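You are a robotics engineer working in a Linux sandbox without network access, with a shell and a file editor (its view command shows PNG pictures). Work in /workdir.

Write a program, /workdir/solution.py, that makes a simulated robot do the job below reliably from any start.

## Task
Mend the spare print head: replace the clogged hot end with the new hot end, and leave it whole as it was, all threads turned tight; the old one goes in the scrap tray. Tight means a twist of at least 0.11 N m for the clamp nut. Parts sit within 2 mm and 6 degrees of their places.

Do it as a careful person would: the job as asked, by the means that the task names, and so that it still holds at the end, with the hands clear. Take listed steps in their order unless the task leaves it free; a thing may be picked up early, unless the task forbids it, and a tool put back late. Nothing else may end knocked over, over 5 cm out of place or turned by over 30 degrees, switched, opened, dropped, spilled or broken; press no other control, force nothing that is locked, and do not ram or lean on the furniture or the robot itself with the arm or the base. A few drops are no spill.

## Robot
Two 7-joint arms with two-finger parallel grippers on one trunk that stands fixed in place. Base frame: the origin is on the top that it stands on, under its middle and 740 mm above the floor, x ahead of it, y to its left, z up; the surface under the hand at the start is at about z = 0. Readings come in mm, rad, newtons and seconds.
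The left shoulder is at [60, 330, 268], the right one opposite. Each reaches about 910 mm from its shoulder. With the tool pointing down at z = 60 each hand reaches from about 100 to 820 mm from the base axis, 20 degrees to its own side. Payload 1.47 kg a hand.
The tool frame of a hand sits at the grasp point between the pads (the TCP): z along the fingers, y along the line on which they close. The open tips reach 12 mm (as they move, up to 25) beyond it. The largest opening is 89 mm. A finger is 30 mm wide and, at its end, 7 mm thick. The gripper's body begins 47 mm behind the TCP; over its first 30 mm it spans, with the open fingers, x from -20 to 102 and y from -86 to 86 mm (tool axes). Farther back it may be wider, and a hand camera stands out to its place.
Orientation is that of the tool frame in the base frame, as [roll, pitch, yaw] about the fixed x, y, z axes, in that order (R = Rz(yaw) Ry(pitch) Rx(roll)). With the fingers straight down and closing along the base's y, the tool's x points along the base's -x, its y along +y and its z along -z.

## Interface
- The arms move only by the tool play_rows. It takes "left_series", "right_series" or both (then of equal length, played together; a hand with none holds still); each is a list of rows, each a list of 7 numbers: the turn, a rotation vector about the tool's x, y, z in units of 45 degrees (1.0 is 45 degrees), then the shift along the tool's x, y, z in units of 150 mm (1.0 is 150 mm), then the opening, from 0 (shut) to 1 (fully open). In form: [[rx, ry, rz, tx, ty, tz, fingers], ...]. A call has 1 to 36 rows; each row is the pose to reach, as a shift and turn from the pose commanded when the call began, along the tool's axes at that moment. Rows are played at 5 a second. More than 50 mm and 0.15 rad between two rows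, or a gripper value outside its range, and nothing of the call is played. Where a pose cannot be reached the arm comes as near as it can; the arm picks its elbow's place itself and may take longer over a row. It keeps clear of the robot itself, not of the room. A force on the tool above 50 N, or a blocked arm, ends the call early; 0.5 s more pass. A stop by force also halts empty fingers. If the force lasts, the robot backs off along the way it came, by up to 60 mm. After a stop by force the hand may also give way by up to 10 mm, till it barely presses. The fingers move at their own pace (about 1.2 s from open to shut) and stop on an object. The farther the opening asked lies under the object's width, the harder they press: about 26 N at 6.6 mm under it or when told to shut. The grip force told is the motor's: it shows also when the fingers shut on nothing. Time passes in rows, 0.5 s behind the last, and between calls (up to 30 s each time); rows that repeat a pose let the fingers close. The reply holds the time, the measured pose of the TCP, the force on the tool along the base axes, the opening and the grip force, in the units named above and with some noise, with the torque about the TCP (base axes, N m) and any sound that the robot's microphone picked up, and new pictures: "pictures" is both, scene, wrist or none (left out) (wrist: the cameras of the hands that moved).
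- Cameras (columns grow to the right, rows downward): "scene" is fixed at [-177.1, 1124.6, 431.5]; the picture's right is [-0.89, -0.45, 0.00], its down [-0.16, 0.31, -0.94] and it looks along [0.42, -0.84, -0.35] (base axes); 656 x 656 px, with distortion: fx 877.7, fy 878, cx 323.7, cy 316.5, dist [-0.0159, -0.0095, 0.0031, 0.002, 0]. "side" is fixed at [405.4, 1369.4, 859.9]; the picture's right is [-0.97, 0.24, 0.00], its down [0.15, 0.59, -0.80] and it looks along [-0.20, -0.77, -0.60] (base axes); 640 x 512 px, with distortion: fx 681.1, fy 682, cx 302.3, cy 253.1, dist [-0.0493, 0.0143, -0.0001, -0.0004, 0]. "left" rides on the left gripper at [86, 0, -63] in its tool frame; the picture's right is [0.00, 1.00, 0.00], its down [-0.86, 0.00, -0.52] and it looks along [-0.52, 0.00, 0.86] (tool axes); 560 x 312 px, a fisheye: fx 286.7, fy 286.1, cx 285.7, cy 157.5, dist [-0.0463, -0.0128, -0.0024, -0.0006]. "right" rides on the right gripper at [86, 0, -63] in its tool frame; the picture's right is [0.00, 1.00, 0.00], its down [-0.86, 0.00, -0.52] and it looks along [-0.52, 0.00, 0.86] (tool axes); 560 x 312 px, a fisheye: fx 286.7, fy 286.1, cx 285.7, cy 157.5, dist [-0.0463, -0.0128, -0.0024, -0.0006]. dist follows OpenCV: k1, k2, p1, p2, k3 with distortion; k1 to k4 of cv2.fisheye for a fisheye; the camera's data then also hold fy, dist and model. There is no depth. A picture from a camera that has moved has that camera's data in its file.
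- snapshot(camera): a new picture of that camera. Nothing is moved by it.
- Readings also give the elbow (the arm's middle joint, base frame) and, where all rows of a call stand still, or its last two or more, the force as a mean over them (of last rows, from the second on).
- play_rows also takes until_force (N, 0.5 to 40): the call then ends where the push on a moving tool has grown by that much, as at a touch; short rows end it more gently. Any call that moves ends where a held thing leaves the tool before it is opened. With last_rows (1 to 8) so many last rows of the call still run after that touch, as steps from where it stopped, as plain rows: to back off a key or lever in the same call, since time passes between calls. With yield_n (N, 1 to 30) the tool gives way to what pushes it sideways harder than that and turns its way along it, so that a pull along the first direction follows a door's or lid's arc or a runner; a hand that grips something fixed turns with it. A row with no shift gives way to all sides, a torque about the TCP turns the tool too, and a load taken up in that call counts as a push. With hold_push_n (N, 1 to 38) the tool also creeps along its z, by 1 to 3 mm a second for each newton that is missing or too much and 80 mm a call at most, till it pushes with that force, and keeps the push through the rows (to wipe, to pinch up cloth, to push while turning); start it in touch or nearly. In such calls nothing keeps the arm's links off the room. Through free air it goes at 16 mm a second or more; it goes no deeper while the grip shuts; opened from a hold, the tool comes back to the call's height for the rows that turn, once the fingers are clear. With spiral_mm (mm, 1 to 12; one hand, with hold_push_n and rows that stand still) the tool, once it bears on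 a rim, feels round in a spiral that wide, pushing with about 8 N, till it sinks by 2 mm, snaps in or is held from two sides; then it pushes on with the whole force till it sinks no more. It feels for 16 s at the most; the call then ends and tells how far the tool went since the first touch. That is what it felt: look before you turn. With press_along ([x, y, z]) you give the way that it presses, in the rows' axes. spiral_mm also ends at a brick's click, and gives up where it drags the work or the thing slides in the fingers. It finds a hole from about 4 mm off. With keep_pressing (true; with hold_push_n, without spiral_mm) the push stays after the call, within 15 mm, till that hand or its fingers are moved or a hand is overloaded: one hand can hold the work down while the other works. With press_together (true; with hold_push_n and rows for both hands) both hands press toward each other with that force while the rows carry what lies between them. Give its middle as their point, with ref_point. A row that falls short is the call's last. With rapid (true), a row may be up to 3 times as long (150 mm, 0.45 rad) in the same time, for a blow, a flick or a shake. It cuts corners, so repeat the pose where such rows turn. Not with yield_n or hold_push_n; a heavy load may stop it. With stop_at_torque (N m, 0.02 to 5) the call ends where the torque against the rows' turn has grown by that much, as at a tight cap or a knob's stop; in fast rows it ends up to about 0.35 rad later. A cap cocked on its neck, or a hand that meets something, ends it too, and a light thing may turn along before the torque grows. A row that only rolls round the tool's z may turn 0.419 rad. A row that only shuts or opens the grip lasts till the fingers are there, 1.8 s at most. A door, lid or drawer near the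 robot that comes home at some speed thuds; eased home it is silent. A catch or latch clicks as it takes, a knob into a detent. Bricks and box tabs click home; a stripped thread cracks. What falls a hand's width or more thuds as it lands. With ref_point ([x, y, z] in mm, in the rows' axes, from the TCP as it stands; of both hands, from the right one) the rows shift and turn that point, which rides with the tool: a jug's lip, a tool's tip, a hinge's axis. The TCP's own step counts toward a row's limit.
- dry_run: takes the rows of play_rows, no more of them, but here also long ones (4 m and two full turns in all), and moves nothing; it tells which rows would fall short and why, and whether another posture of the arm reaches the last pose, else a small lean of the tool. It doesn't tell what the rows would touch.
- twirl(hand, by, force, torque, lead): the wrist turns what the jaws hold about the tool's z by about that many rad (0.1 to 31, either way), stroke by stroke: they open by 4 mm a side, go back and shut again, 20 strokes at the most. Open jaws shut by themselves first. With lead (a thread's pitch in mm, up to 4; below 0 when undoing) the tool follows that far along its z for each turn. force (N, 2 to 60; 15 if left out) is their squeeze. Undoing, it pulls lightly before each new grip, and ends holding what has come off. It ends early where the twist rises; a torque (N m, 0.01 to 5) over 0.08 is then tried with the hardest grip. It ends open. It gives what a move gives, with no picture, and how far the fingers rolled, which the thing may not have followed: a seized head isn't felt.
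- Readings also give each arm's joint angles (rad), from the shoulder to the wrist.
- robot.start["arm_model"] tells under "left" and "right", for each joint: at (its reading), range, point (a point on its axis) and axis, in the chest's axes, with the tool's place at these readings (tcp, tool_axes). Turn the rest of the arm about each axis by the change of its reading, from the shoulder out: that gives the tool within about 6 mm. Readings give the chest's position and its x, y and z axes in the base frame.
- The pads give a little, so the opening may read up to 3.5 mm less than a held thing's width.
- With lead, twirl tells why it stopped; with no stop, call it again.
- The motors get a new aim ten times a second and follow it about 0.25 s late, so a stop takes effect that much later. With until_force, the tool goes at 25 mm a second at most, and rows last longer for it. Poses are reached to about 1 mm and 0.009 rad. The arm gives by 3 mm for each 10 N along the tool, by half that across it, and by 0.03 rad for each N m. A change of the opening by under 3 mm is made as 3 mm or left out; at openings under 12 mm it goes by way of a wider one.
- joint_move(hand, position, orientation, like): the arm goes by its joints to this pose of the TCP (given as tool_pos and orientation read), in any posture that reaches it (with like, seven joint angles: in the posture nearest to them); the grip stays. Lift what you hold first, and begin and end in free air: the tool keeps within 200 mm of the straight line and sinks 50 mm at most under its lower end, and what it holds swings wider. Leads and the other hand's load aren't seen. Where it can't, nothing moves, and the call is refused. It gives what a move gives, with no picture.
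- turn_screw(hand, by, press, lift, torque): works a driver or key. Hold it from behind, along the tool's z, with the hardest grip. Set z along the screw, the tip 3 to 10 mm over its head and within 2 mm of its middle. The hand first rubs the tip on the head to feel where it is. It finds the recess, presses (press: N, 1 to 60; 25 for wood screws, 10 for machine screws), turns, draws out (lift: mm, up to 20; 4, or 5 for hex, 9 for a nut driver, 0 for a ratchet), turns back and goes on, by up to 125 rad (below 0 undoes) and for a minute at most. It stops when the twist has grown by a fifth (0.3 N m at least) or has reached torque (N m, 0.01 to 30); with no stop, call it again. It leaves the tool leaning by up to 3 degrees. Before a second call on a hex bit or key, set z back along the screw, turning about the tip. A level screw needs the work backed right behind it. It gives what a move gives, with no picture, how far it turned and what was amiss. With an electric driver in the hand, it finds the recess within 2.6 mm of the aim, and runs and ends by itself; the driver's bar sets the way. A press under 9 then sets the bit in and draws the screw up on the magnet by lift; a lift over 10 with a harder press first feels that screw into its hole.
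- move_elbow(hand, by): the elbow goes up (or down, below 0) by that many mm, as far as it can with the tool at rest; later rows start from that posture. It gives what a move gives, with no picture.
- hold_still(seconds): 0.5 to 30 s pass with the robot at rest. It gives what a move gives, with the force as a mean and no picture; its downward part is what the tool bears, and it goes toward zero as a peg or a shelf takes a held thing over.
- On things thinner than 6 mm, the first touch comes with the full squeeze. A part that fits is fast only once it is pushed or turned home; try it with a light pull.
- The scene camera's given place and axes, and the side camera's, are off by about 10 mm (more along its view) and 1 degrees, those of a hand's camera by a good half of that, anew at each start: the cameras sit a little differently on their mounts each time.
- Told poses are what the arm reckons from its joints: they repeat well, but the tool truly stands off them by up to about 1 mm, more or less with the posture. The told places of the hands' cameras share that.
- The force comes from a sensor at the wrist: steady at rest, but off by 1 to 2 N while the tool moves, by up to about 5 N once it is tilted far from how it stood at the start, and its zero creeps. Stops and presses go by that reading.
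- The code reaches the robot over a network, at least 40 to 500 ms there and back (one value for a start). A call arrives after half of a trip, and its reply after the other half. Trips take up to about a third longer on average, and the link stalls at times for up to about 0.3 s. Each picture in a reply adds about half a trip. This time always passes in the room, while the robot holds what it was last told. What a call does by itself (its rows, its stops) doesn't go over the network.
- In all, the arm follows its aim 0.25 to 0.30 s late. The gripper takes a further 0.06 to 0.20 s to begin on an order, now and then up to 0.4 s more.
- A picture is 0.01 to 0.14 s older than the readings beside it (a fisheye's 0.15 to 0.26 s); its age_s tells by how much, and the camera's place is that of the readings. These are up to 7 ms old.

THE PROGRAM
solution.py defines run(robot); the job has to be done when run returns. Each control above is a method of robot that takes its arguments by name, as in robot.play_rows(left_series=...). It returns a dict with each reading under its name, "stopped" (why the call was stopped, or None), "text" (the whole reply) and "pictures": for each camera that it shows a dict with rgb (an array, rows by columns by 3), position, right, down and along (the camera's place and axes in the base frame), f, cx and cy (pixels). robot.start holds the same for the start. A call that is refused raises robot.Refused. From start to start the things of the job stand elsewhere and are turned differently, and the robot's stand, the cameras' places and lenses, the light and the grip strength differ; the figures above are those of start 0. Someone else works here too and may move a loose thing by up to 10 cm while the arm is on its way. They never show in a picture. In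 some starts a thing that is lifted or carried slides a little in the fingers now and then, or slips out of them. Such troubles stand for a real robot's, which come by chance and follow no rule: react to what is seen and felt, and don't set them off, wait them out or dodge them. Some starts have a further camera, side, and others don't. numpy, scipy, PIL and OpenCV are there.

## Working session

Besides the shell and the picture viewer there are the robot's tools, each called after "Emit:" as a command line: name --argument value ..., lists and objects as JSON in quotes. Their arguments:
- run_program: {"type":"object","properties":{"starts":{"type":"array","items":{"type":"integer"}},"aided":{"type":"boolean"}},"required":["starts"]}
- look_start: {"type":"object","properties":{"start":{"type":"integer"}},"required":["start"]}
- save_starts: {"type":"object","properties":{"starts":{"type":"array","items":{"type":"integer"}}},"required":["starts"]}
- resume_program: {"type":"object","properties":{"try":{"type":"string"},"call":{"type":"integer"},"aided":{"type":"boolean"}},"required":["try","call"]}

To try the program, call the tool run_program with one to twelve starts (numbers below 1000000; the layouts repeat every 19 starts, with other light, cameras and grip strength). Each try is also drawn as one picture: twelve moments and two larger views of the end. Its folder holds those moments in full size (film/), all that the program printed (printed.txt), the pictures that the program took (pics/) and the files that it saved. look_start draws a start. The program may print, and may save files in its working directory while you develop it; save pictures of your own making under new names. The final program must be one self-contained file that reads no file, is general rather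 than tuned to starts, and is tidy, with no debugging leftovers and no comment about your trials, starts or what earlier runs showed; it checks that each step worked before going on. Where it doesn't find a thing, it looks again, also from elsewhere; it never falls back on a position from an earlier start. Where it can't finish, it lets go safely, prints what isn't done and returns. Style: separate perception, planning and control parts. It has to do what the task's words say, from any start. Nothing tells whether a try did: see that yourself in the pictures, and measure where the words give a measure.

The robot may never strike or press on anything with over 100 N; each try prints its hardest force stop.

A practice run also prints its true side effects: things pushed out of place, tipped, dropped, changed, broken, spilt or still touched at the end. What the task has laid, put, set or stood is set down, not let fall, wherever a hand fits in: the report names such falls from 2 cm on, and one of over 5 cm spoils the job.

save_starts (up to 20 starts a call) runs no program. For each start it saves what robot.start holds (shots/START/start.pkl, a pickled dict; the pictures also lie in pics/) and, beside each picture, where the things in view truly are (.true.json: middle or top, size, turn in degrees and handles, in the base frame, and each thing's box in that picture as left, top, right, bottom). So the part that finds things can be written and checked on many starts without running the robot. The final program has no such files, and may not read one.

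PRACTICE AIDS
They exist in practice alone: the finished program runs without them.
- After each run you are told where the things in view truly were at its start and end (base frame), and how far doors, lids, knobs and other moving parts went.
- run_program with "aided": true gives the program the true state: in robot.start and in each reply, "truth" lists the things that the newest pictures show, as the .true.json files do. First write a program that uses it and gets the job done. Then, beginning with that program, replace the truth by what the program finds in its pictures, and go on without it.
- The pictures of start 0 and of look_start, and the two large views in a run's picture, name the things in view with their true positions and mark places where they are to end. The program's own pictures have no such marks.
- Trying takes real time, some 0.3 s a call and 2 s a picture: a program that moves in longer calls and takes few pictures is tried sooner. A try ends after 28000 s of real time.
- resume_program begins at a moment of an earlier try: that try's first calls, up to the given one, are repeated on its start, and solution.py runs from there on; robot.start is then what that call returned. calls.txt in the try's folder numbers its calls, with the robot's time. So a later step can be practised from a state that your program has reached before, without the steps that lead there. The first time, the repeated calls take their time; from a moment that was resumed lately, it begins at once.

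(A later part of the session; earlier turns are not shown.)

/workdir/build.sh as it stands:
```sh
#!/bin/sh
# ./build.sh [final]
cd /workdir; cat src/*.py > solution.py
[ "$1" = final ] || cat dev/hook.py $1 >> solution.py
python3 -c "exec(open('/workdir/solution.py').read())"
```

```bash
cd /workdir && ./build.sh final && wc solution.py && awk '{ if (length($0)>130) n++ } END {print n+0, "lines over 130"}' solution.py && (python3 -m pyflakes solution.py 2>&1 | head) ; grep -n "truth\|open(\|pickle\|print(" solution.py; cp solution.py dev/final_036.py; rm -rf runs/027* runs/031* runs/032* runs/033* runs/034*; df -h /workdir | tail -1
```

```text
  2073  12777 106136 solution.py
4 lines over 130
python3.13: No module named pyflakes
1965:        print(f'The heater block of the {part.name} may not be square.')
2072:        print(f'Stopped: {reason}. Not done: ' + '; '.join(name for name, _ in steps) + '.')
/dev/vda        252G  2.9G   79G   4% /
```

Emit:
run_program --starts '[1000,1001,1002,1003,1004,1005,1006,1007,1008,1009,1010,1011]'

```text
start 1000: the program ran to its end; ended at 911 s after 431 calls; force stops 0; side effects: none; picture: runs/036_start1000/film.png
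truly, at the start (base frame, mm): new hot end middle [18.0, 179.0, 11.0], turned 64.0 degrees; fan shroud middle [228.0, 370.0, 50.0], turned -90.0 degrees; clamp nut middle [253.0, 356.0, 70.0], turned -90.0 degrees; clogged hot end middle [209.0, 370.0, 44.0], turned -90.0 degrees; scrap top [230.0, 570.0, 4.0], turned -87.0 degrees; ball bearing middle [290.0, -14.0, 16.0], turned -90.0 degrees; ball bearing middle [289.0, -48.0, 15.0], turned 0.0 degrees; ball bearing middle [289.0, -88.0, 15.0], turned 0.0 degrees; scrap tray middle [230.0, 570.0, 13.0], turned -87.0 degrees; ball bearing middle [289.0, -128.0, 15.0], turned 0.0 degrees; leaflet middle [479.0, -280.0, 133.0], turned -90.0 degrees; axle pin middle [141.0, -30.0, 7.0], turned -170.0 degrees; axle pin middle [141.0, -90.0, 7.0], turned -175.0 degrees
truly, at the end (base frame, mm): new hot end middle [210.0, 370.0, 44.0], turned -90.0 degrees; fan shroud middle [228.0, 370.0, 50.0], turned -90.0 degrees; clamp nut middle [253.0, 356.0, 70.0], turned -60.0 degrees; clogged hot end middle [232.0, 570.0, 15.0], turned 3.0 degrees; scrap top [230.0, 570.0, 4.0], turned -87.0 degrees; leaflet middle [441.0, 419.0, 133.0], turned -79.0 degrees; scrap tray middle [230.0, 570.0, 13.0], turned -87.0 degrees; ball bearing middle [290.0, -14.0, 16.0], turned -90.0 degrees; axle pin middle [141.0, -30.0, 7.0], turned -170.0 degrees; ball bearing middle [289.0, -48.0, 15.0], turned 0.0 degrees; platter middle [260.0, -480.0, 11.0], turned -90.0 degrees; leaflet middle [479.0, -280.0, 133.0], turned -90.0 degrees; ball bearing middle [289.0, -88.0, 15.0], turned 0.0 degrees; axle pin middle [141.0, -90.0, 7.0], turned -175.0 degrees

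start 1001: the program ran to its end; ended at 858 s after 432 calls; force stops 0; side effects: none; picture: runs/036_start1001/film.png
truly, at the start (base frame, mm): new hot end middle [274.0, 343.0, 11.0], turned 47.0 degrees; fan shroud middle [228.0, 270.0, 50.0], turned -90.0 degrees; clamp nut middle [253.0, 256.0, 70.0], turned -90.0 degrees; clogged hot end middle [209.0, 270.0, 44.0], turned -90.0 degrees; scrap top [230.0, 470.0, 4.0], turned -87.0 degrees; leaflet middle [467.0, 298.0, 133.0], turned -81.0 degrees; ball bearing middle [290.0, -114.0, 16.0], turned -90.0 degrees; ball bearing middle [289.0, -148.0, 15.0], turned 0.0 degrees; scrap tray middle [230.0, 470.0, 13.0], turned -87.0 degrees; ball bearing middle [289.0, -188.0, 15.0], turned 0.0 degrees; ball bearing middle [289.0, -228.0, 15.0], turned 0.0 degrees; axle pin middle [141.0, -130.0, 7.0], turned -170.0 degrees; axle pin middle [141.0, -190.0, 7.0], turned -175.0 degrees
truly, at the end (base frame, mm): new hot end middle [209.0, 270.0, 44.0], turned -90.0 degrees; fan shroud middle [228.0, 270.0, 50.0], turned -90.0 degrees; clamp nut middle [253.0, 256.0, 70.0], turned 10.0 degrees; clogged hot end middle [233.0, 470.0, 15.0], turned -177.0 degrees; scrap top [230.0, 470.0, 4.0], turned -87.0 degrees; leaflet middle [467.0, 298.0, 133.0], turned -81.0 degrees; scrap tray middle [230.0, 470.0, 13.0], turned -87.0 degrees; ball bearing middle [290.0, -114.0, 16.0], turned -90.0 degrees; axle pin middle [141.0, -130.0, 7.0], turned -170.0 degrees; ball bearing middle [289.0, -148.0, 15.0], turned 0.0 degrees; platter middle [260.0, -580.0, 11.0], turned -90.0 degrees; ball bearing middle [289.0, -188.0, 15.0], turned 0.0 degrees; axle pin middle [141.0, -190.0, 7.0], turned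 -175.0 degrees

start 1002: the program ran to its end; ended at 883 s after 425 calls; force stops 0; side effects: none; picture: runs/036_start1002/film.png
truly, at the start (base frame, mm): new hot end middle [141.0, 140.0, 11.0], turned -3.0 degrees; fan shroud middle [228.0, 270.0, 50.0], turned -90.0 degrees; clamp nut middle [253.0, 256.0, 70.0], turned -90.0 degrees; clogged hot end middle [209.0, 270.0, 44.0], turned -90.0 degrees; scrap top [230.0, 470.0, 4.0], turned -87.0 degrees; leaflet middle [447.0, 289.0, 133.0], turned -76.0 degrees; ball bearing middle [290.0, -114.0, 16.0], turned -90.0 degrees; scrap tray middle [230.0, 470.0, 13.0], turned -87.0 degrees; ball bearing middle [289.0, -148.0, 15.0], turned 0.0 degrees; ball bearing middle [289.0, -188.0, 15.0], turned 0.0 degrees; ball bearing middle [289.0, -228.0, 15.0], turned 0.0 degrees
truly, at the end (base frame, mm): new hot end middle [209.0, 270.0, 44.0], turned -90.0 degrees; fan shroud middle [228.0, 270.0, 50.0], turned -90.0 degrees; clamp nut middle [253.0, 256.0, 70.0], turned -45.0 degrees; clogged hot end middle [225.0, 469.0, 15.0], turned -177.0 degrees; scrap top [230.0, 470.0, 4.0], turned -87.0 degrees; leaflet middle [447.0, 289.0, 133.0], turned -76.0 degrees; scrap tray middle [230.0, 470.0, 13.0], turned -87.0 degrees; ball bearing middle [290.0, -114.0, 16.0], turned -90.0 degrees; axle pin middle [141.0, -130.0, 7.0], turned -170.0 degrees; ball bearing middle [289.0, -148.0, 15.0], turned 0.0 degrees; platter middle [260.0, -580.0, 11.0], turned -90.0 degrees; axle pin middle [141.0, -190.0, 7.0], turned -175.0 degrees; ball bearing middle [289.0, -188.0, 15.0], turned 0.0 degrees

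start 1003: the program ran to its end; ended at 1045 s after 523 calls; force stops 0; side effects: none; picture: runs/036_start1003/film.png
truly, at the start (base frame, mm): new hot end middle [237.0, 64.0, 11.0], turned -5.0 degrees; fan shroud middle [122.0, 80.0, 50.0], turned 90.0 degrees; clamp nut middle [97.0, 94.0, 70.0], turned 90.0 degrees; clogged hot end middle [141.0, 80.0, 44.0], turned 90.0 degrees; scrap top [120.0, -120.0, 4.0], turned 93.0 degrees; axle pin middle [209.0, 480.0, 7.0], turned 10.0 degrees; axle pin middle [209.0, 540.0, 7.0], turned 5.0 degrees
truly, at the end (base frame, mm): new hot end middle [141.0, 80.0, 44.0], turned 90.0 degrees; fan shroud middle [122.0, 80.0, 50.0], turned 90.0 degrees; clamp nut middle [97.0, 94.0, 70.0], turned 78.0 degrees; clogged hot end middle [117.0, -123.0, 15.0], turned -147.0 degrees; scrap top [120.0, -120.0, 4.0], turned 93.0 degrees; leaflet middle [-164.0, 58.0, 133.0], turned 90.0 degrees; scrap tray middle [120.0, -120.0, 13.0], turned 93.0 degrees; ball bearing middle [60.0, 464.0, 16.0], turned 90.0 degrees; ball bearing middle [61.0, 498.0, 15.0], turned 180.0 degrees; axle pin middle [209.0, 480.0, 7.0], turned 10.0 degrees

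start 1004: the program ran to its end; ended at 877 s after 434 calls; force stops 0; side effects: none; picture: runs/036_start1004/film.png
truly, at the start (base frame, mm): new hot end middle [286.0, 204.0, 11.0], turned -33.0 degrees; fan shroud middle [228.0, 320.0, 50.0], turned -90.0 degrees; clamp nut middle [253.0, 306.0, 70.0], turned -90.0 degrees; clogged hot end middle [209.0, 320.0, 44.0], turned -90.0 degrees; scrap top [230.0, 520.0, 4.0], turned -87.0 degrees; ball bearing middle [290.0, -64.0, 16.0], turned -90.0 degrees; ball bearing middle [289.0, -98.0, 15.0], turned 0.0 degrees; ball bearing middle [289.0, -138.0, 15.0], turned 0.0 degrees; ball bearing middle [289.0, -178.0, 15.0], turned 0.0 degrees; leaflet middle [500.0, 389.0, 133.0], turned -92.0 degrees; leaflet middle [479.0, -330.0, 133.0], turned -90.0 degrees; scrap tray middle [230.0, 520.0, 13.0], turned -87.0 degrees; axle pin middle [141.0, -80.0, 7.0], turned -170.0 degrees
truly, at the end (base frame, mm): new hot end middle [209.0, 320.0, 44.0], turned -90.0 degrees; fan shroud middle [228.0, 320.0, 50.0], turned -90.0 degrees; clamp nut middle [253.0, 306.0, 70.0], turned 34.0 degrees; clogged hot end middle [231.0, 521.0, 15.0], turned 3.0 degrees; scrap top [230.0, 520.0, 4.0], turned -87.0 degrees; leaflet middle [500.0, 389.0, 133.0], turned -92.0 degrees; scrap tray middle [230.0, 520.0, 13.0], turned -87.0 degrees; ball bearing middle [290.0, -64.0, 16.0], turned -90.0 degrees; platter middle [260.0, -530.0, 11.0], turned -90.0 degrees; ball bearing middle [289.0, -98.0, 15.0], turned 0.0 degrees

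start 1005: the program ran to its end; ended at 903 s after 415 calls; force stops 0; side effects: none; picture: runs/036_start1005/film.png
truly, at the start (base frame, mm): new hot end middle [157.0, 155.0, 11.0], turned -115.0 degrees; fan shroud middle [228.0, 270.0, 50.0], turned -90.0 degrees; clamp nut middle [253.0, 256.0, 70.0], turned -90.0 degrees; clogged hot end middle [209.0, 270.0, 44.0], turned -90.0 degrees; scrap top [230.0, 470.0, 4.0], turned -87.0 degrees; leaflet middle [453.0, 266.0, 133.0], turned -74.0 degrees; scrap tray middle [230.0, 470.0, 13.0], turned -87.0 degrees; ball bearing middle [290.0, -114.0, 16.0], turned -90.0 degrees; ball bearing middle [289.0, -148.0, 15.0], turned 0.0 degrees; ball bearing middle [289.0, -188.0, 15.0], turned 0.0 degrees; ball bearing middle [289.0, -228.0, 15.0], turned 0.0 degrees
truly, at the end (base frame, mm): new hot end middle [210.0, 270.0, 44.0], turned -90.0 degrees; fan shroud middle [228.0, 270.0, 50.0], turned -90.0 degrees; clamp nut middle [253.0, 256.0, 70.0], turned 162.0 degrees; clogged hot end middle [232.0, 470.0, 15.0], turned 3.0 degrees; scrap top [230.0, 470.0, 4.0], turned -87.0 degrees; leaflet middle [453.0, 266.0, 133.0], turned -74.0 degrees; scrap tray middle [230.0, 470.0, 13.0], turned -87.0 degrees; leaflet middle [479.0, -380.0, 133.0], turned -90.0 degrees; platter middle [260.0, -580.0, 11.0], turned -90.0 degrees; ball bearing middle [290.0, -114.0, 16.0], turned -90.0 degrees; turntable base middle [210.0, -380.0, 30.0], turned -90.0 degrees

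start 1006: the program ran to its end; ended at 839 s after 419 calls; force stops 0; side effects: none; picture: runs/036_start1006/film.png
truly, at the start (base frame, mm): new hot end middle [220.0, 137.0, 11.0], turned -67.0 degrees; fan shroud middle [122.0, 80.0, 50.0], turned 90.0 degrees; clamp nut middle [97.0, 94.0, 70.0], turned 90.0 degrees; clogged hot end middle [141.0, 80.0, 44.0], turned 90.0 degrees; scrap top [120.0, -120.0, 4.0], turned 93.0 degrees; axle pin middle [209.0, 480.0, 7.0], turned 10.0 degrees; axle pin middle [209.0, 540.0, 7.0], turned 5.0 degrees; axle pin middle [209.0, 600.0, 7.0], turned 0.0 degrees
truly, at the end (base frame, mm): new hot end middle [140.0, 80.0, 44.0], turned 90.0 degrees; fan shroud middle [122.0, 80.0, 50.0], turned 89.0 degrees; clamp nut middle [97.0, 94.0, 70.0], turned -30.0 degrees; clogged hot end middle [119.0, -120.0, 15.0], turned 153.0 degrees; scrap top [120.0, -120.0, 4.0], turned 93.0 degrees; scrap tray middle [120.0, -120.0, 13.0], turned 93.0 degrees; leaflet middle [-155.0, 3.0, 133.0], turned 90.0 degrees

start 1007: the program ran to its end; ended at 980 s after 453 calls; force stops 0; side effects: none; picture: runs/036_start1007/film.png
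truly, at the start (base frame, mm): new hot end middle [319.0, 323.0, 11.0], turned 154.0 degrees; fan shroud middle [228.0, 370.0, 50.0], turned -90.0 degrees; clamp nut middle [253.0, 356.0, 70.0], turned -90.0 degrees; clogged hot end middle [209.0, 370.0, 44.0], turned -90.0 degrees; scrap top [230.0, 570.0, 4.0], turned -87.0 degrees; scrap tray middle [230.0, 570.0, 13.0], turned -87.0 degrees; ball bearing middle [290.0, -14.0, 16.0], turned -90.0 degrees; ball bearing middle [289.0, -48.0, 15.0], turned 0.0 degrees; ball bearing middle [289.0, -88.0, 15.0], turned 0.0 degrees; leaflet middle [479.0, -280.0, 133.0], turned -90.0 degrees; ball bearing middle [289.0, -128.0, 15.0], turned 0.0 degrees; leaflet middle [497.0, 333.0, 133.0], turned -93.0 degrees
truly, at the end (base frame, mm): new hot end middle [209.0, 370.0, 44.0], turned -90.0 degrees; fan shroud middle [228.0, 370.0, 50.0], turned -90.0 degrees; clamp nut middle [253.0, 356.0, 70.0], turned 63.0 degrees; clogged hot end middle [233.0, 569.0, 15.0], turned 3.0 degrees; scrap top [230.0, 570.0, 4.0], turned -87.0 degrees; leaflet middle [497.0, 333.0, 133.0], turned -93.0 degrees; scrap tray middle [230.0, 570.0, 13.0], turned -87.0 degrees; leaflet middle [479.0, -280.0, 133.0], turned -90.0 degrees; ball bearing middle [290.0, -14.0, 16.0], turned -90.0 degrees; ball bearing middle [289.0, -48.0, 15.0], turned 0.0 degrees; axle pin middle [141.0, -30.0, 7.0], turned -170.0 degrees

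start 1008: the program ran to its end; ended at 975 s after 445 calls; force stops 0; side effects: none; picture: runs/036_start1008/film.png
truly, at the start (base frame, mm): new hot end middle [196.0, 146.0, 11.0], turned 154.0 degrees; fan shroud middle [228.0, 370.0, 50.0], turned -90.0 degrees; clamp nut middle [253.0, 356.0, 70.0], turned -90.0 degrees; clogged hot end middle [209.0, 370.0, 44.0], turned -90.0 degrees; scrap top [230.0, 570.0, 4.0], turned -87.0 degrees; scrap tray middle [230.0, 570.0, 13.0], turned -87.0 degrees; ball bearing middle [290.0, -14.0, 16.0], turned -90.0 degrees; ball bearing middle [289.0, -48.0, 15.0], turned 0.0 degrees; leaflet middle [479.0, -280.0, 133.0], turned -90.0 degrees; ball bearing middle [289.0, -88.0, 15.0], turned 0.0 degrees; ball bearing middle [289.0, -128.0, 15.0], turned 0.0 degrees
truly, at the end (base frame, mm): new hot end middle [210.0, 370.0, 44.0], turned -90.0 degrees; fan shroud middle [228.0, 370.0, 50.0], turned -90.0 degrees; clamp nut middle [253.0, 356.0, 70.0], turned -44.0 degrees; clogged hot end middle [232.0, 570.0, 15.0], turned 3.0 degrees; scrap top [230.0, 570.0, 4.0], turned -87.0 degrees; leaflet middle [448.0, 431.0, 133.0], turned -101.0 degrees; scrap tray middle [230.0, 570.0, 13.0], turned -87.0 degrees; ball bearing middle [290.0, -14.0, 16.0], turned -90.0 degrees; ball bearing middle [289.0, -48.0, 15.0], turned 0.0 degrees; platter middle [260.0, -480.0, 11.0], turned -90.0 degrees; axle pin middle [141.0, -30.0, 7.0], turned -170.0 degrees

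start 1009: the program ran to its end; ended at 430 s after 260 calls; force stops 0; side effects: none; picture: runs/036_start1009/film.png
truly, at the start (base frame, mm): new hot end middle [362.0, -245.0, 11.0], turned 88.0 degrees; fan shroud middle [112.0, -143.0, 50.0], turned -45.0 degrees; clamp nut middle [139.0, -135.0, 70.0], turned -45.0 degrees; clogged hot end middle [99.0, -156.0, 44.0], turned -45.0 degrees; scrap top [2.0, -187.0, 4.0], turned -92.0 degrees; leaflet middle [353.0, -9.0, 133.0], turned -46.0 degrees; axle pin middle [376.0, -529.0, 7.0], turned -130.0 degrees; axle pin middle [333.0, -487.0, 7.0], turned -125.0 degrees; axle pin middle [418.0, -572.0, 7.0], turned -135.0 degrees; ball bearing middle [479.0, -423.0, 15.0], turned 45.0 degrees; ball bearing middle [451.0, -395.0, 15.0], turned 45.0 degrees; ball bearing middle [507.0, -452.0, 15.0], turned 45.0 degrees; ball bearing middle [427.0, -371.0, 16.0], turned -45.0 degrees; turntable base middle [558.0, -615.0, 30.0], turned -45.0 degrees; leaflet middle [749.0, -425.0, 133.0], turned -45.0 degrees
truly, at the end (base frame, mm): new hot end middle [362.0, -245.0, 11.0], turned 88.0 degrees; fan shroud middle [112.0, -143.0, 50.0], turned -45.0 degrees; clamp nut middle [139.0, -135.0, 73.0], turned 62.0 degrees; clogged hot end middle [99.0, -156.0, 44.0], turned -45.0 degrees; scrap top [2.0, -187.0, 4.0], turned -92.0 degrees; scrap tray middle [2.0, -187.0, 13.0], turned -92.0 degrees; leaflet middle [353.0, -9.0, 133.0], turned -46.0 degrees
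Stopped: the clamp nut does not come off. Not done: take off the clamp nut; take off the fan shroud; put the clogged hot end in the scrap tray; put in the new hot end; put on the fan shroud; put on the clamp nut and tighten it.

start 1010: the program ran to its end; ended at 860 s after 417 calls; force stops 0; side effects: none; picture: runs/036_start1010/film.png
truly, at the start (base frame, mm): new hot end middle [305.0, 193.0, 11.0], turned -97.0 degrees; fan shroud middle [228.0, 370.0, 50.0], turned -90.0 degrees; clamp nut middle [253.0, 356.0, 70.0], turned -90.0 degrees; clogged hot end middle [209.0, 370.0, 44.0], turned -90.0 degrees; scrap top [230.0, 570.0, 4.0], turned -87.0 degrees; ball bearing middle [290.0, -14.0, 16.0], turned -90.0 degrees; ball bearing middle [289.0, -48.0, 15.0], turned 0.0 degrees; ball bearing middle [289.0, -88.0, 15.0], turned 0.0 degrees; ball bearing middle [289.0, -128.0, 15.0], turned 0.0 degrees; leaflet middle [479.0, -280.0, 133.0], turned -90.0 degrees; axle pin middle [141.0, -30.0, 7.0], turned -170.0 degrees; scrap tray middle [230.0, 570.0, 13.0], turned -87.0 degrees; axle pin middle [141.0, -90.0, 7.0], turned -175.0 degrees; leaflet middle [491.0, 418.0, 133.0], turned -92.0 degrees
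truly, at the end (base frame, mm): new hot end middle [209.0, 370.0, 44.0], turned -90.0 degrees; fan shroud middle [228.0, 370.0, 50.0], turned -90.0 degrees; clamp nut middle [253.0, 356.0, 70.0], turned 72.0 degrees; clogged hot end middle [226.0, 570.0, 15.0], turned 3.0 degrees; scrap top [230.0, 570.0, 4.0], turned -87.0 degrees; leaflet middle [491.0, 418.0, 133.0], turned -92.0 degrees; scrap tray middle [230.0, 570.0, 13.0], turned -87.0 degrees; ball bearing middle [290.0, -14.0, 16.0], turned -90.0 degrees; leaflet middle [479.0, -280.0, 133.0], turned -90.0 degrees; axle pin middle [141.0, -30.0, 7.0], turned -170.0 degrees; platter middle [260.0, -480.0, 11.0], turned -90.0 degrees

start 1011: the program ran to its end; ended at 1081 s after 521 calls; force stops 0; side effects: none; picture: runs/036_start1011/film.png
truly, at the start (base frame, mm): new hot end middle [235.0, 264.0, 11.0], turned 48.0 degrees; fan shroud middle [228.0, 370.0, 50.0], turned -90.0 degrees; clamp nut middle [253.0, 356.0, 70.0], turned -90.0 degrees; clogged hot end middle [209.0, 370.0, 44.0], turned -90.0 degrees; scrap top [230.0, 570.0, 4.0], turned -87.0 degrees; ball bearing middle [290.0, -14.0, 16.0], turned -90.0 degrees; ball bearing middle [289.0, -48.0, 15.0], turned 0.0 degrees; ball bearing middle [289.0, -88.0, 15.0], turned 0.0 degrees; ball bearing middle [289.0, -128.0, 15.0], turned 0.0 degrees; leaflet middle [413.0, 430.0, 133.0], turned -85.0 degrees; scrap tray middle [230.0, 570.0, 13.0], turned -87.0 degrees; leaflet middle [479.0, -280.0, 133.0], turned -90.0 degrees; axle pin middle [141.0, -30.0, 7.0], turned -170.0 degrees
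truly, at the end (base frame, mm): new hot end middle [210.0, 370.0, 44.0], turned -90.0 degrees; fan shroud middle [228.0, 370.0, 50.0], turned -90.0 degrees; clamp nut middle [253.0, 356.0, 70.0], turned -111.0 degrees; clogged hot end middle [232.0, 570.0, 15.0], turned 3.0 degrees; scrap top [230.0, 570.0, 4.0], turned -87.0 degrees; leaflet middle [413.0, 430.0, 133.0], turned -85.0 degrees; scrap tray middle [230.0, 570.0, 13.0], turned -87.0 degrees; leaflet middle [479.0, -280.0, 133.0], turned -90.0 degrees; platter middle [260.0, -480.0, 11.0], turned -90.0 degrees
```

View /workdir/runs/036_start1009/film.png

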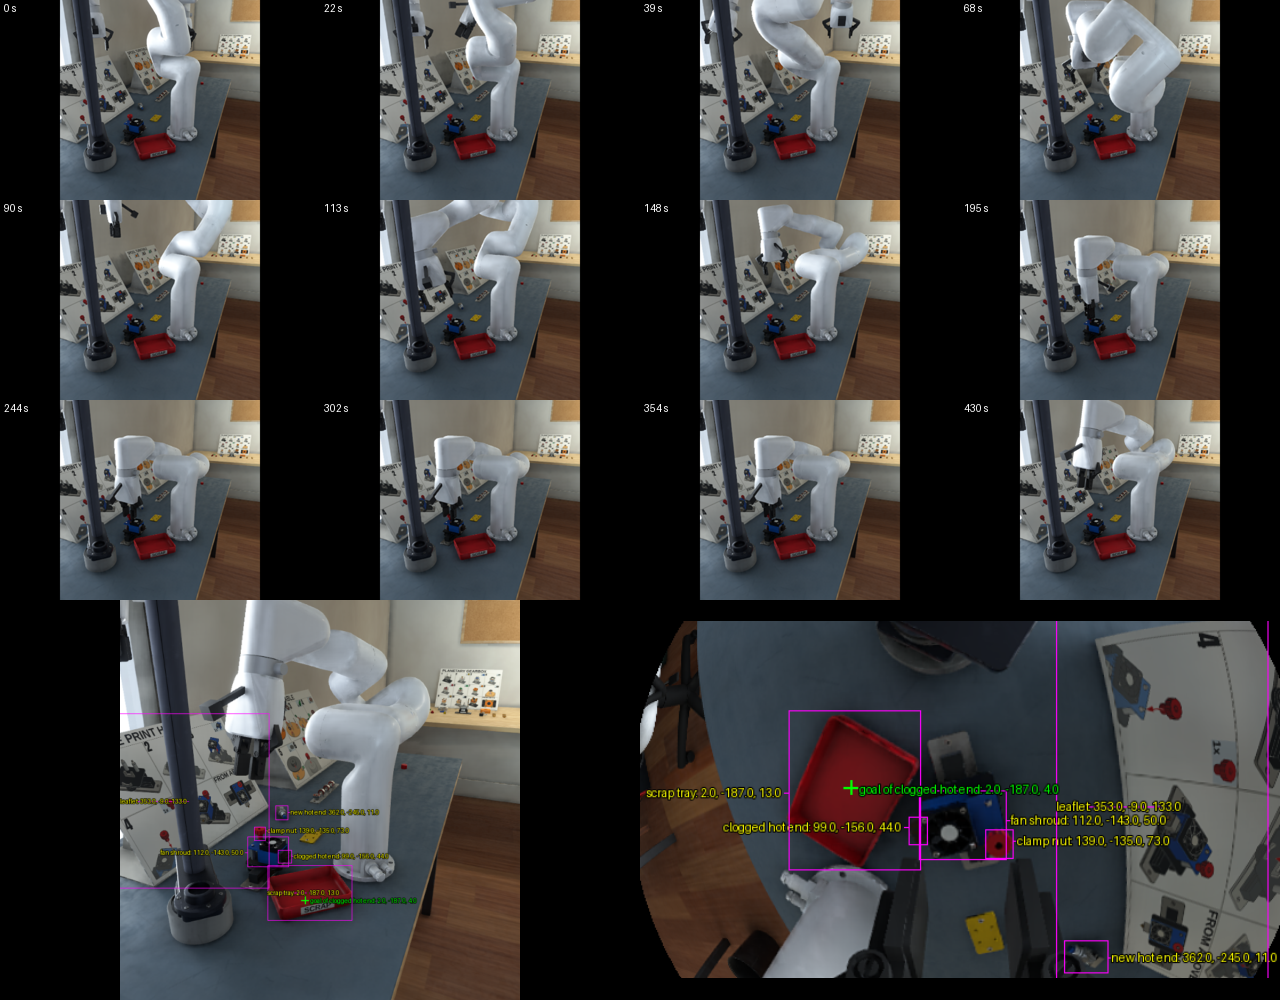

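```bash
cd /workdir; awk '{printf "%s:%s:%s ", $1,$2,substr($4,1,2)}' runs/036_start1009/calls.txt | cut -c1-4000; ls runs/036_start1009/pics | tail -8; grep -n -A32 "unscrew" runs/035_start230/log.txt | sed -e 's/ q \[[^]]*\]//' | cut -c1-170 | head -60
```

```text
1:1.3:pl 2:2.6:pl 3:4.2:jo 4:5.7:jo 5:7.1:jo 6:8.6:jo 7:10.0:jo 8:11.4:jo 9:12.9:jo 10:14.3:jo 11:15.8:jo 12:16.9:ho 13:17.1:sn 14:18.9:jo 15:20.0:ho 16:20.1:sn 17:21.9:jo 18:23.2:jo 19:24.3:ho 20:24.4:sn 21:26.2:jo 22:27.6:jo 23:28.9:jo 24:30.1:ho 25:30.2:sn 26:32.0:jo 27:33.5:jo 28:34.9:jo 29:36.3:jo 30:37.8:jo 31:39.2:jo 32:40.6:jo 33:42.0:jo 34:43.5:jo 35:44.9:jo 36:46.0:ho 37:46.2:sn 38:48.1:jo 39:49.5:jo 40:50.9:jo 41:52.0:ho 42:52.2:sn 43:62.6:jo 44:63.9:jo 45:66.4:jo 46:67.7:jo 47:68.9:ho 48:69.0:sn 49:71.8:jo 50:73.2:jo 51:74.7:jo 52:76.1:jo 53:77.6:jo 54:79.0:jo 55:80.1:ho 56:80.2:sn 57:83.4:jo 58:85.0:jo 59:86.4:jo 60:87.7:jo 61:89.0:jo 62:90.3:jo 63:91.6:jo 64:92.8:jo 65:94.1:jo 66:95.3:jo 67:96.5:ho 68:96.6:sn 69:98.8:jo 70:100.2:jo 71:101.6:jo 72:103.0:jo 73:104.4:jo 74:105.8:jo 75:107.0:ho 76:107.1:sn 77:109.8:jo 78:111.2:jo 79:112.7:jo 80:114.1:jo 81:115.6:jo 82:117.0:jo 83:118.1:ho 84:118.2:sn 85:120.7:jo 86:122.2:jo 87:123.6:jo 88:125.0:jo 89:126.2:ho 90:126.3:sn 91:139.0:jo 92:140.4:jo 93:141.7:jo 94:143.1:jo 95:144.2:ho 96:144.4:sn 97:147.7:jo 98:149.0:jo 99:150.2:jo 100:151.4:jo 101:152.5:ho 102:152.7:sn 103:155.0:pl 104:162.8:jo 105:164.2:jo 106:165.6:jo 107:167.0:jo 108:168.2:ho 109:168.3:sn 110:169.9:pl 111:171.0:ho 112:171.2:sn 113:173.7:pl 114:176.8:pl 115:178.1:pl 116:179.6:pl 117:184.3:pl 118:186.3:pl 119:188.8:pl 120:190.5:pl 121:195.2:pl 122:197.1:pl 123:199.7:pl 124:201.2:pl 125:202.2:pl 126:203.5:pl 127:205.0:pl 128:206.3:pl 129:208.0:pl 130:211.7:pl 131:213.4:pl 132:214.9:pl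 133:217.0:pl 134:218.7:pl 135:219.6:pl 136:221.0:pl 137:222.5:pl 138:223.8:pl 139:225.5:pl 140:226.7:pl 141:228.1:pl 142:229.4:pl 143:230.7:pl 144:232.2:pl 145:233.1:pl 146:234.5:pl 147:236.0:pl 148:237.3:pl 149:239.0:pl 150:239.7:pl 151:241.1:pl 152:242.6:pl 153:243.9:pl 154:245.6:pl 155:246.3:pl 156:247.7:pl 157:249.0:pl 158:250.6:pl 159:252.1:pl 160:254.2:pl 161:255.5:pl 162:257.0:pl 163:258.2:pl 164:259.7:pl 165:260.5:pl 166:261.9:pl 167:263.4:pl 168:264.7:pl 169:266.2:pl 170:269.9:pl 171:271.8:pl 172:274.6:pl 173:276.4:pl 174:281.1:pl 175:283.2:pl 176:284.5:pl 177:286.2:pl 178:287.1:pl 179:288.6:pl 180:290.1:pl 181:292.4:pl 182:294.1:pl 183:297.1:pl 184:298.6:pl 185:299.9:pl 186:301.8:pl 187:303.5:pl 188:306.3:pl 189:307.8:pl 190:309.3:pl 191:311.2:pl 192:312.7:pl 193:315.5:pl 194:317.0:pl 195:318.5:pl 196:320.4:pl 197:321.9:pl 198:322.7:pl 199:324.1:pl 200:325.4:pl 201:327.0:pl 202:328.5:pl 203:331.3:pl 204:332.6:pl 205:334.1:pl 206:336.0:pl 207:337.7:pl 208:339.1:pl 209:340.6:pl 210:342.1:pl 211:343.4:pl 212:345.1:pl 213:345.9:pl 214:347.4:pl 215:348.9:pl 216:350.2:pl 217:351.9:pl 218:352.6:pl 219:354.1:pl 220:355.6:pl 221:356.9:pl 222:358.4:pl 223:359.1:pl 224:360.5:pl 225:362.0:pl 226:363.3:pl 227:364.8:pl 228:367.4:pl 229:368.9:pl 230:370.4:pl 231:372.1:pl 232:373.6:pl 233:374.7:pl 234:376.1:pl 235:377.6:pl 236:378.6:pl 237:380.1:pl 238:383.1:pl 239:384.5:pl 240:385.8:pl 241:387.7:pl 242:389.4:pl 243:392.1:pl 244:393.4:pl 245:394.9:pl 246:397.4:pl 247:399.1:pl 248:403.8:pl 249:407.0:pl 250:409.8:pl 251:411.5:pl 252:416.2:pl 253:418.1:pl 254:420.6:pl 255:422.1:pl 256:423.4:pl 257:424.8:pl 258:426.3:pl 259:427.6:pl 260:430.0:jo 
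117_right.json
117_right.png
124_right.json
124_right.png
132_right.json
132_right.png
135_right.json
135_right.png
43: unscrew  -> None 
44-  #110 t169 p2 [20.3, -158.4, 145.6] yaw -120 w 31.6 F [1.3, -0.6, 0.5] Mz -0.08  err [0.2, 0.2, -0.2]
45-  reach_over_nut  -> [(0.00 0.00 38.50 | 180.0 0.0 80.0),-2.60] 
46-   travel [90] [print_head] -> 4
47-  home_in clamp_nut (0.00 0.00 38.50 | 180.0 0.0 80.0) -> True 
48-   sight_head pic15 -> (113.54 -140.98 -0.12 | 0.0 0.0 45.0) 
49-   #117 t184 p2 {'until': 8}[139.5, -134.8, 132.3] yaw 125 w 31.6 F [-0.1, -0.2, 0.0] Mz 0.00  err [-0.2, -0.2, -0.1]
50-   sight_head pic16 -> (113.64 -140.87 -0.33 | -0.0 0.0 45.1) 
51-   #120 t187 p2 {'until': 8}[139.3, -134.2, 109.0] yaw 125 w 31.6 F [-0.2, -0.1, 0.2] Mz 0.00  err [-0.5, 0.3, -0.2]
52-   #121 t189 p9 {'until': 5}[138.9, -134.6, 97.5] yaw 125 w 31.6 F [0.0, -0.1, 0.0] Mz 0.00  err [-0.9, -0.1, 0.3]
53-  regrip_nut (139.80 -134.47 97.17 | -180.0 0.0 125.1) -> [-0.1, -0.2, -0.2] 
54-   #122 t190 p3 [138.9, -134.5, 97.6] yaw 125 w 31.6 F [-0.1, -0.2, -0.2] Mz 0.00  err [-0.9, -0.0, 0.4]
55-   shut_on clamp_nut -> True 
56-    #123 t192 p2 [139.1, -134.3, 97.5] yaw 125 w 20.7 F [0.8, -0.2, 0.8] Mz 0.03  err [-0.7, 0.2, 0.3]
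57-  #124 t197 p20 [139.2, -134.9, 97.9] yaw -86 w 20.7 F [0.6, -0.4, -7.4] Mz -0.01  err [-0.6, -0.4, -2.5]
58-  regrip_nut (139.80 -134.47 97.17 | -180.0 0.0 125.1) -> [-0.1, -0.2, 0.0] 
59-   #125 t198 p2 [139.2, -134.9, 97.9] yaw -86 w 30.9 F [-0.3, -0.1, 0.0] Mz 0.00  err [-0.6, -0.4, -2.5]
60-   #126 t201 p9 [139.2, -134.6, 97.1] yaw 125 w 30.9 F [-0.1, -0.2, 0.0] Mz 0.00  err [-0.6, -0.1, -0.1]
61-   shut_on clamp_nut -> True 
62-    #127 t202 p2 [139.3, -134.5, 97.1] yaw 125 w 21.1 F [0.2, 0.3, 0.1] Mz -0.01  err [-0.5, -0.0, -0.1]
63-  #128 t207 p20 [139.3, -134.6, 97.5] yaw -86 w 21.1 F [0.6, 0.2, -7.1] Mz -0.01  err [-0.5, -0.1, -2.9]
64-  regrip_nut (139.80 -134.47 97.17 | -180.0 0.0 125.1) -> [-0.2, -0.2, -0.3] 
65-   #129 t209 p2 [139.3, -134.6, 97.4] yaw -86 w 31.3 F [-0.1, 0.1, -0.1] Mz 0.00  err [-0.5, -0.1, -3.0]
66-   #130 t211 p9 [139.2, -134.7, 97.2] yaw 125 w 31.3 F [-0.2, -0.2, -0.3] Mz 0.00  err [-0.6, -0.2, 0.0]
67-   shut_on clamp_nut -> True 
68-    #131 t213 p2 [139.7, -134.7, 97.2] yaw 125 w 20.7 F [0.7, 0.4, 0.1] Mz -0.01  err [-0.1, -0.2, 0.0]
69-  #132 t217 p20 [139.4, -134.7, 97.6] yaw -86 w 20.7 F [0.7, 0.4, -7.9] Mz 0.02  err [-0.4, -0.2, -2.8]
70-  regrip_nut (139.80 -134.47 97.17 | -180.0 0.0 125.1) -> [0.2, 0.0, 0.1] 
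71-   #133 t219 p2 [139.4, -134.7, 97.5] yaw -86 w 30.9 F [-0.1, -0.2, -0.1] Mz 0.00  err [-0.4, -0.2, -2.9]
72-   #134 t222 p9 [139.4, -135.0, 97.2] yaw 125 w 30.9 F [0.2, 0.0, 0.1] Mz 0.00  err [-0.4, -0.5, 0.0]
73-   shut_on clamp_nut -> True 
74-    #135 t223 p2 [139.7, -134.8, 97.3] yaw 125 w 21.1 F [0.7, 0.5, 0.2] Mz -0.01  err [-0.1, -0.3, 0.1]
75-  #136 t228 p20 [139.4, -134.5, 97.6] yaw -86 w 21.1 F [0.4, -0.1, -8.5] Mz 0.02  err [-0.4, -0.0, -2.8]
```

```bash
cd /workdir && cat > solution.py <<'E'
import numpy as np
O=31/88.7
def run(robot):
    def rows(a,step,g,dz=0):
        n=int(np.ceil(abs(a)/step)); return [[0,0,a*k/n/(np.pi/4),0,0,dz*k/n/150,g] for k in list(range(1,n+1))+[n]]
    def mv(a,step,g,dz=0,**k): return robot.play_rows(right_series=rows(a,step,g,dz),**k)
    def grip(g): return robot.play_rows(right_series=[[0]*6+[g]]*2)
    def show(r):
        print(r['time'],r['right_tool_pos'],round(np.degrees(r['right_orientation'][2])),r['right_grip_width'],r['right_grip_force'],r['right_wrist_force'],r['right_moment'],r['right_joint angles'],r['stopped'],[l for l in r['text'].split('\n') if not l.startswith(('time','left_','right_','chest')) and 'joints allow' not in l])
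    r=robot.start; show(r); y0=r['right_orientation'][2]
    for i in range(4):
        r=mv(-2.6,0.14,0,-3.2); show(r)
        print([(t['yaw'],t['centre']) for t in robot.snapshot(camera='right')['truth'] if t['name']=='clamp nut'])
        r=grip(O); a=(r['right_orientation'][2]-y0+0.3)%(2*np.pi)-0.3
        r=mv(a+1e-3,0.4,O,r['right_tool_pos'][2]-97.2); r=grip(0)
E
```

```text
(no output)
```

Emit:
resume_program --try "036_start1009" --call 124 --aided true

```text
start 1009: the program ran to its end; ended at 236 s after 20 calls; force stops 0; side effects: ph nut is still touched; picture: runs/037_start1009/film.png
truly, at the start (base frame, mm): new hot end middle [362.0, -245.0, 11.0], turned 88.0 degrees; fan shroud middle [112.0, -143.0, 50.0], turned -45.0 degrees; clamp nut middle [139.0, -135.0, 70.0], turned -45.0 degrees; clogged hot end middle [99.0, -156.0, 44.0], turned -45.0 degrees; scrap top [2.0, -187.0, 4.0], turned -92.0 degrees; leaflet middle [353.0, -9.0, 133.0], turned -46.0 degrees; axle pin middle [376.0, -529.0, 7.0], turned -130.0 degrees; axle pin middle [333.0, -487.0, 7.0], turned -125.0 degrees; axle pin middle [418.0, -572.0, 7.0], turned -135.0 degrees; ball bearing middle [479.0, -423.0, 15.0], turned 45.0 degrees; ball bearing middle [451.0, -395.0, 15.0], turned 45.0 degrees; ball bearing middle [507.0, -452.0, 15.0], turned 45.0 degrees; ball bearing middle [427.0, -371.0, 16.0], turned -45.0 degrees; turntable base middle [558.0, -615.0, 30.0], turned -45.0 degrees; leaflet middle [749.0, -425.0, 133.0], turned -45.0 degrees
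truly, at the end (base frame, mm): new hot end middle [362.0, -245.0, 11.0], turned 88.0 degrees; fan shroud middle [112.0, -143.0, 50.0], turned -45.0 degrees; clamp nut middle [139.0, -135.0, 72.0], turned -79.0 degrees; clogged hot end middle [99.0, -156.0, 44.0], turned -45.0 degrees; scrap top [2.0, -187.0, 4.0], turned -92.0 degrees; scrap tray middle [2.0, -187.0, 13.0], turned -92.0 degrees; leaflet middle [353.0, -9.0, 133.0], turned -46.0 degrees; ball bearing middle [427.0, -371.0, 16.0], turned -45.0 degrees; ball bearing middle [451.0, -395.0, 15.0], turned 45.0 degrees; axle pin middle [333.0, -487.0, 7.0], turned -125.0 degrees
201.2 [139.2, -134.9, 98.0] 125 20.8 27.9 [0.8, 0.5, 0.0] [-0.02, 0.01, 0.01] [-0.82, 1.773, 1.958, 2.958, -1.227, 1.841, -0.042] None []
202.2 [139.2, -134.9, 98.0] 127 20.8 28.3 [0.3, 1.1, 0.1] [-0.11, 0.1, 0.01] [-0.822, 1.77, 1.958, 2.958, -1.225, 1.836, -0.07] stopped in row 2 (right hand): the arm was blocked (arm near the robot's body); the commanded pose is now the measured one ['stops so far: 1', "stopped in row 2 (right hand): the arm was blocked (arm near the robot's body); the commanded pose is now the measured one"]
[(-106.0, [139.0, -135.0, 71.0])]
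210.0 [139.3, -135.0, 97.2] -129 21.3 27.7 [1.7, 1.2, 0.5] [0.05, 0.11, -0.01] [-0.843, 1.731, 1.958, 2.96, -1.215, 1.798, -1.908] stopped in row 16 (right hand): the arm was blocked (arm near the robot's body); the commanded pose is now the measured one ['stops so far: 2', "stopped in row 16 (right hand): the arm was blocked (arm near the robot's body); the commanded pose is now the measured one"]
[(0.0, [139.0, -135.0, 71.0])]
220.0 [139.3, -135.0, 97.3] -86 20.8 27.7 [0.7, 0.7, -7.7] [-0.01, -0.08, 0.02] [-0.82, 1.778, 1.955, 2.958, -1.232, 1.847, -2.637] None ['stops so far: 2']
[(149.0, [139.0, -135.0, 71.0])]
230.1 [138.9, -134.9, 100.7] -55 21.3 28.3 [5.6, 0.3, -8.2] [-0.01, -0.15, 0.01] [-0.653, 2.054, 1.969, 2.925, -1.292, 2.143, -3.068] None ['right hand out of reach, approached as far as the arm can: row 18 (row 18: joint 2, 7 at its end (1 is at the shoulder); short by 2.0 mm and 0.14 rad)', 'stops so far: 3']
[(-79.0, [139.0, -135.0, 72.0])]
```

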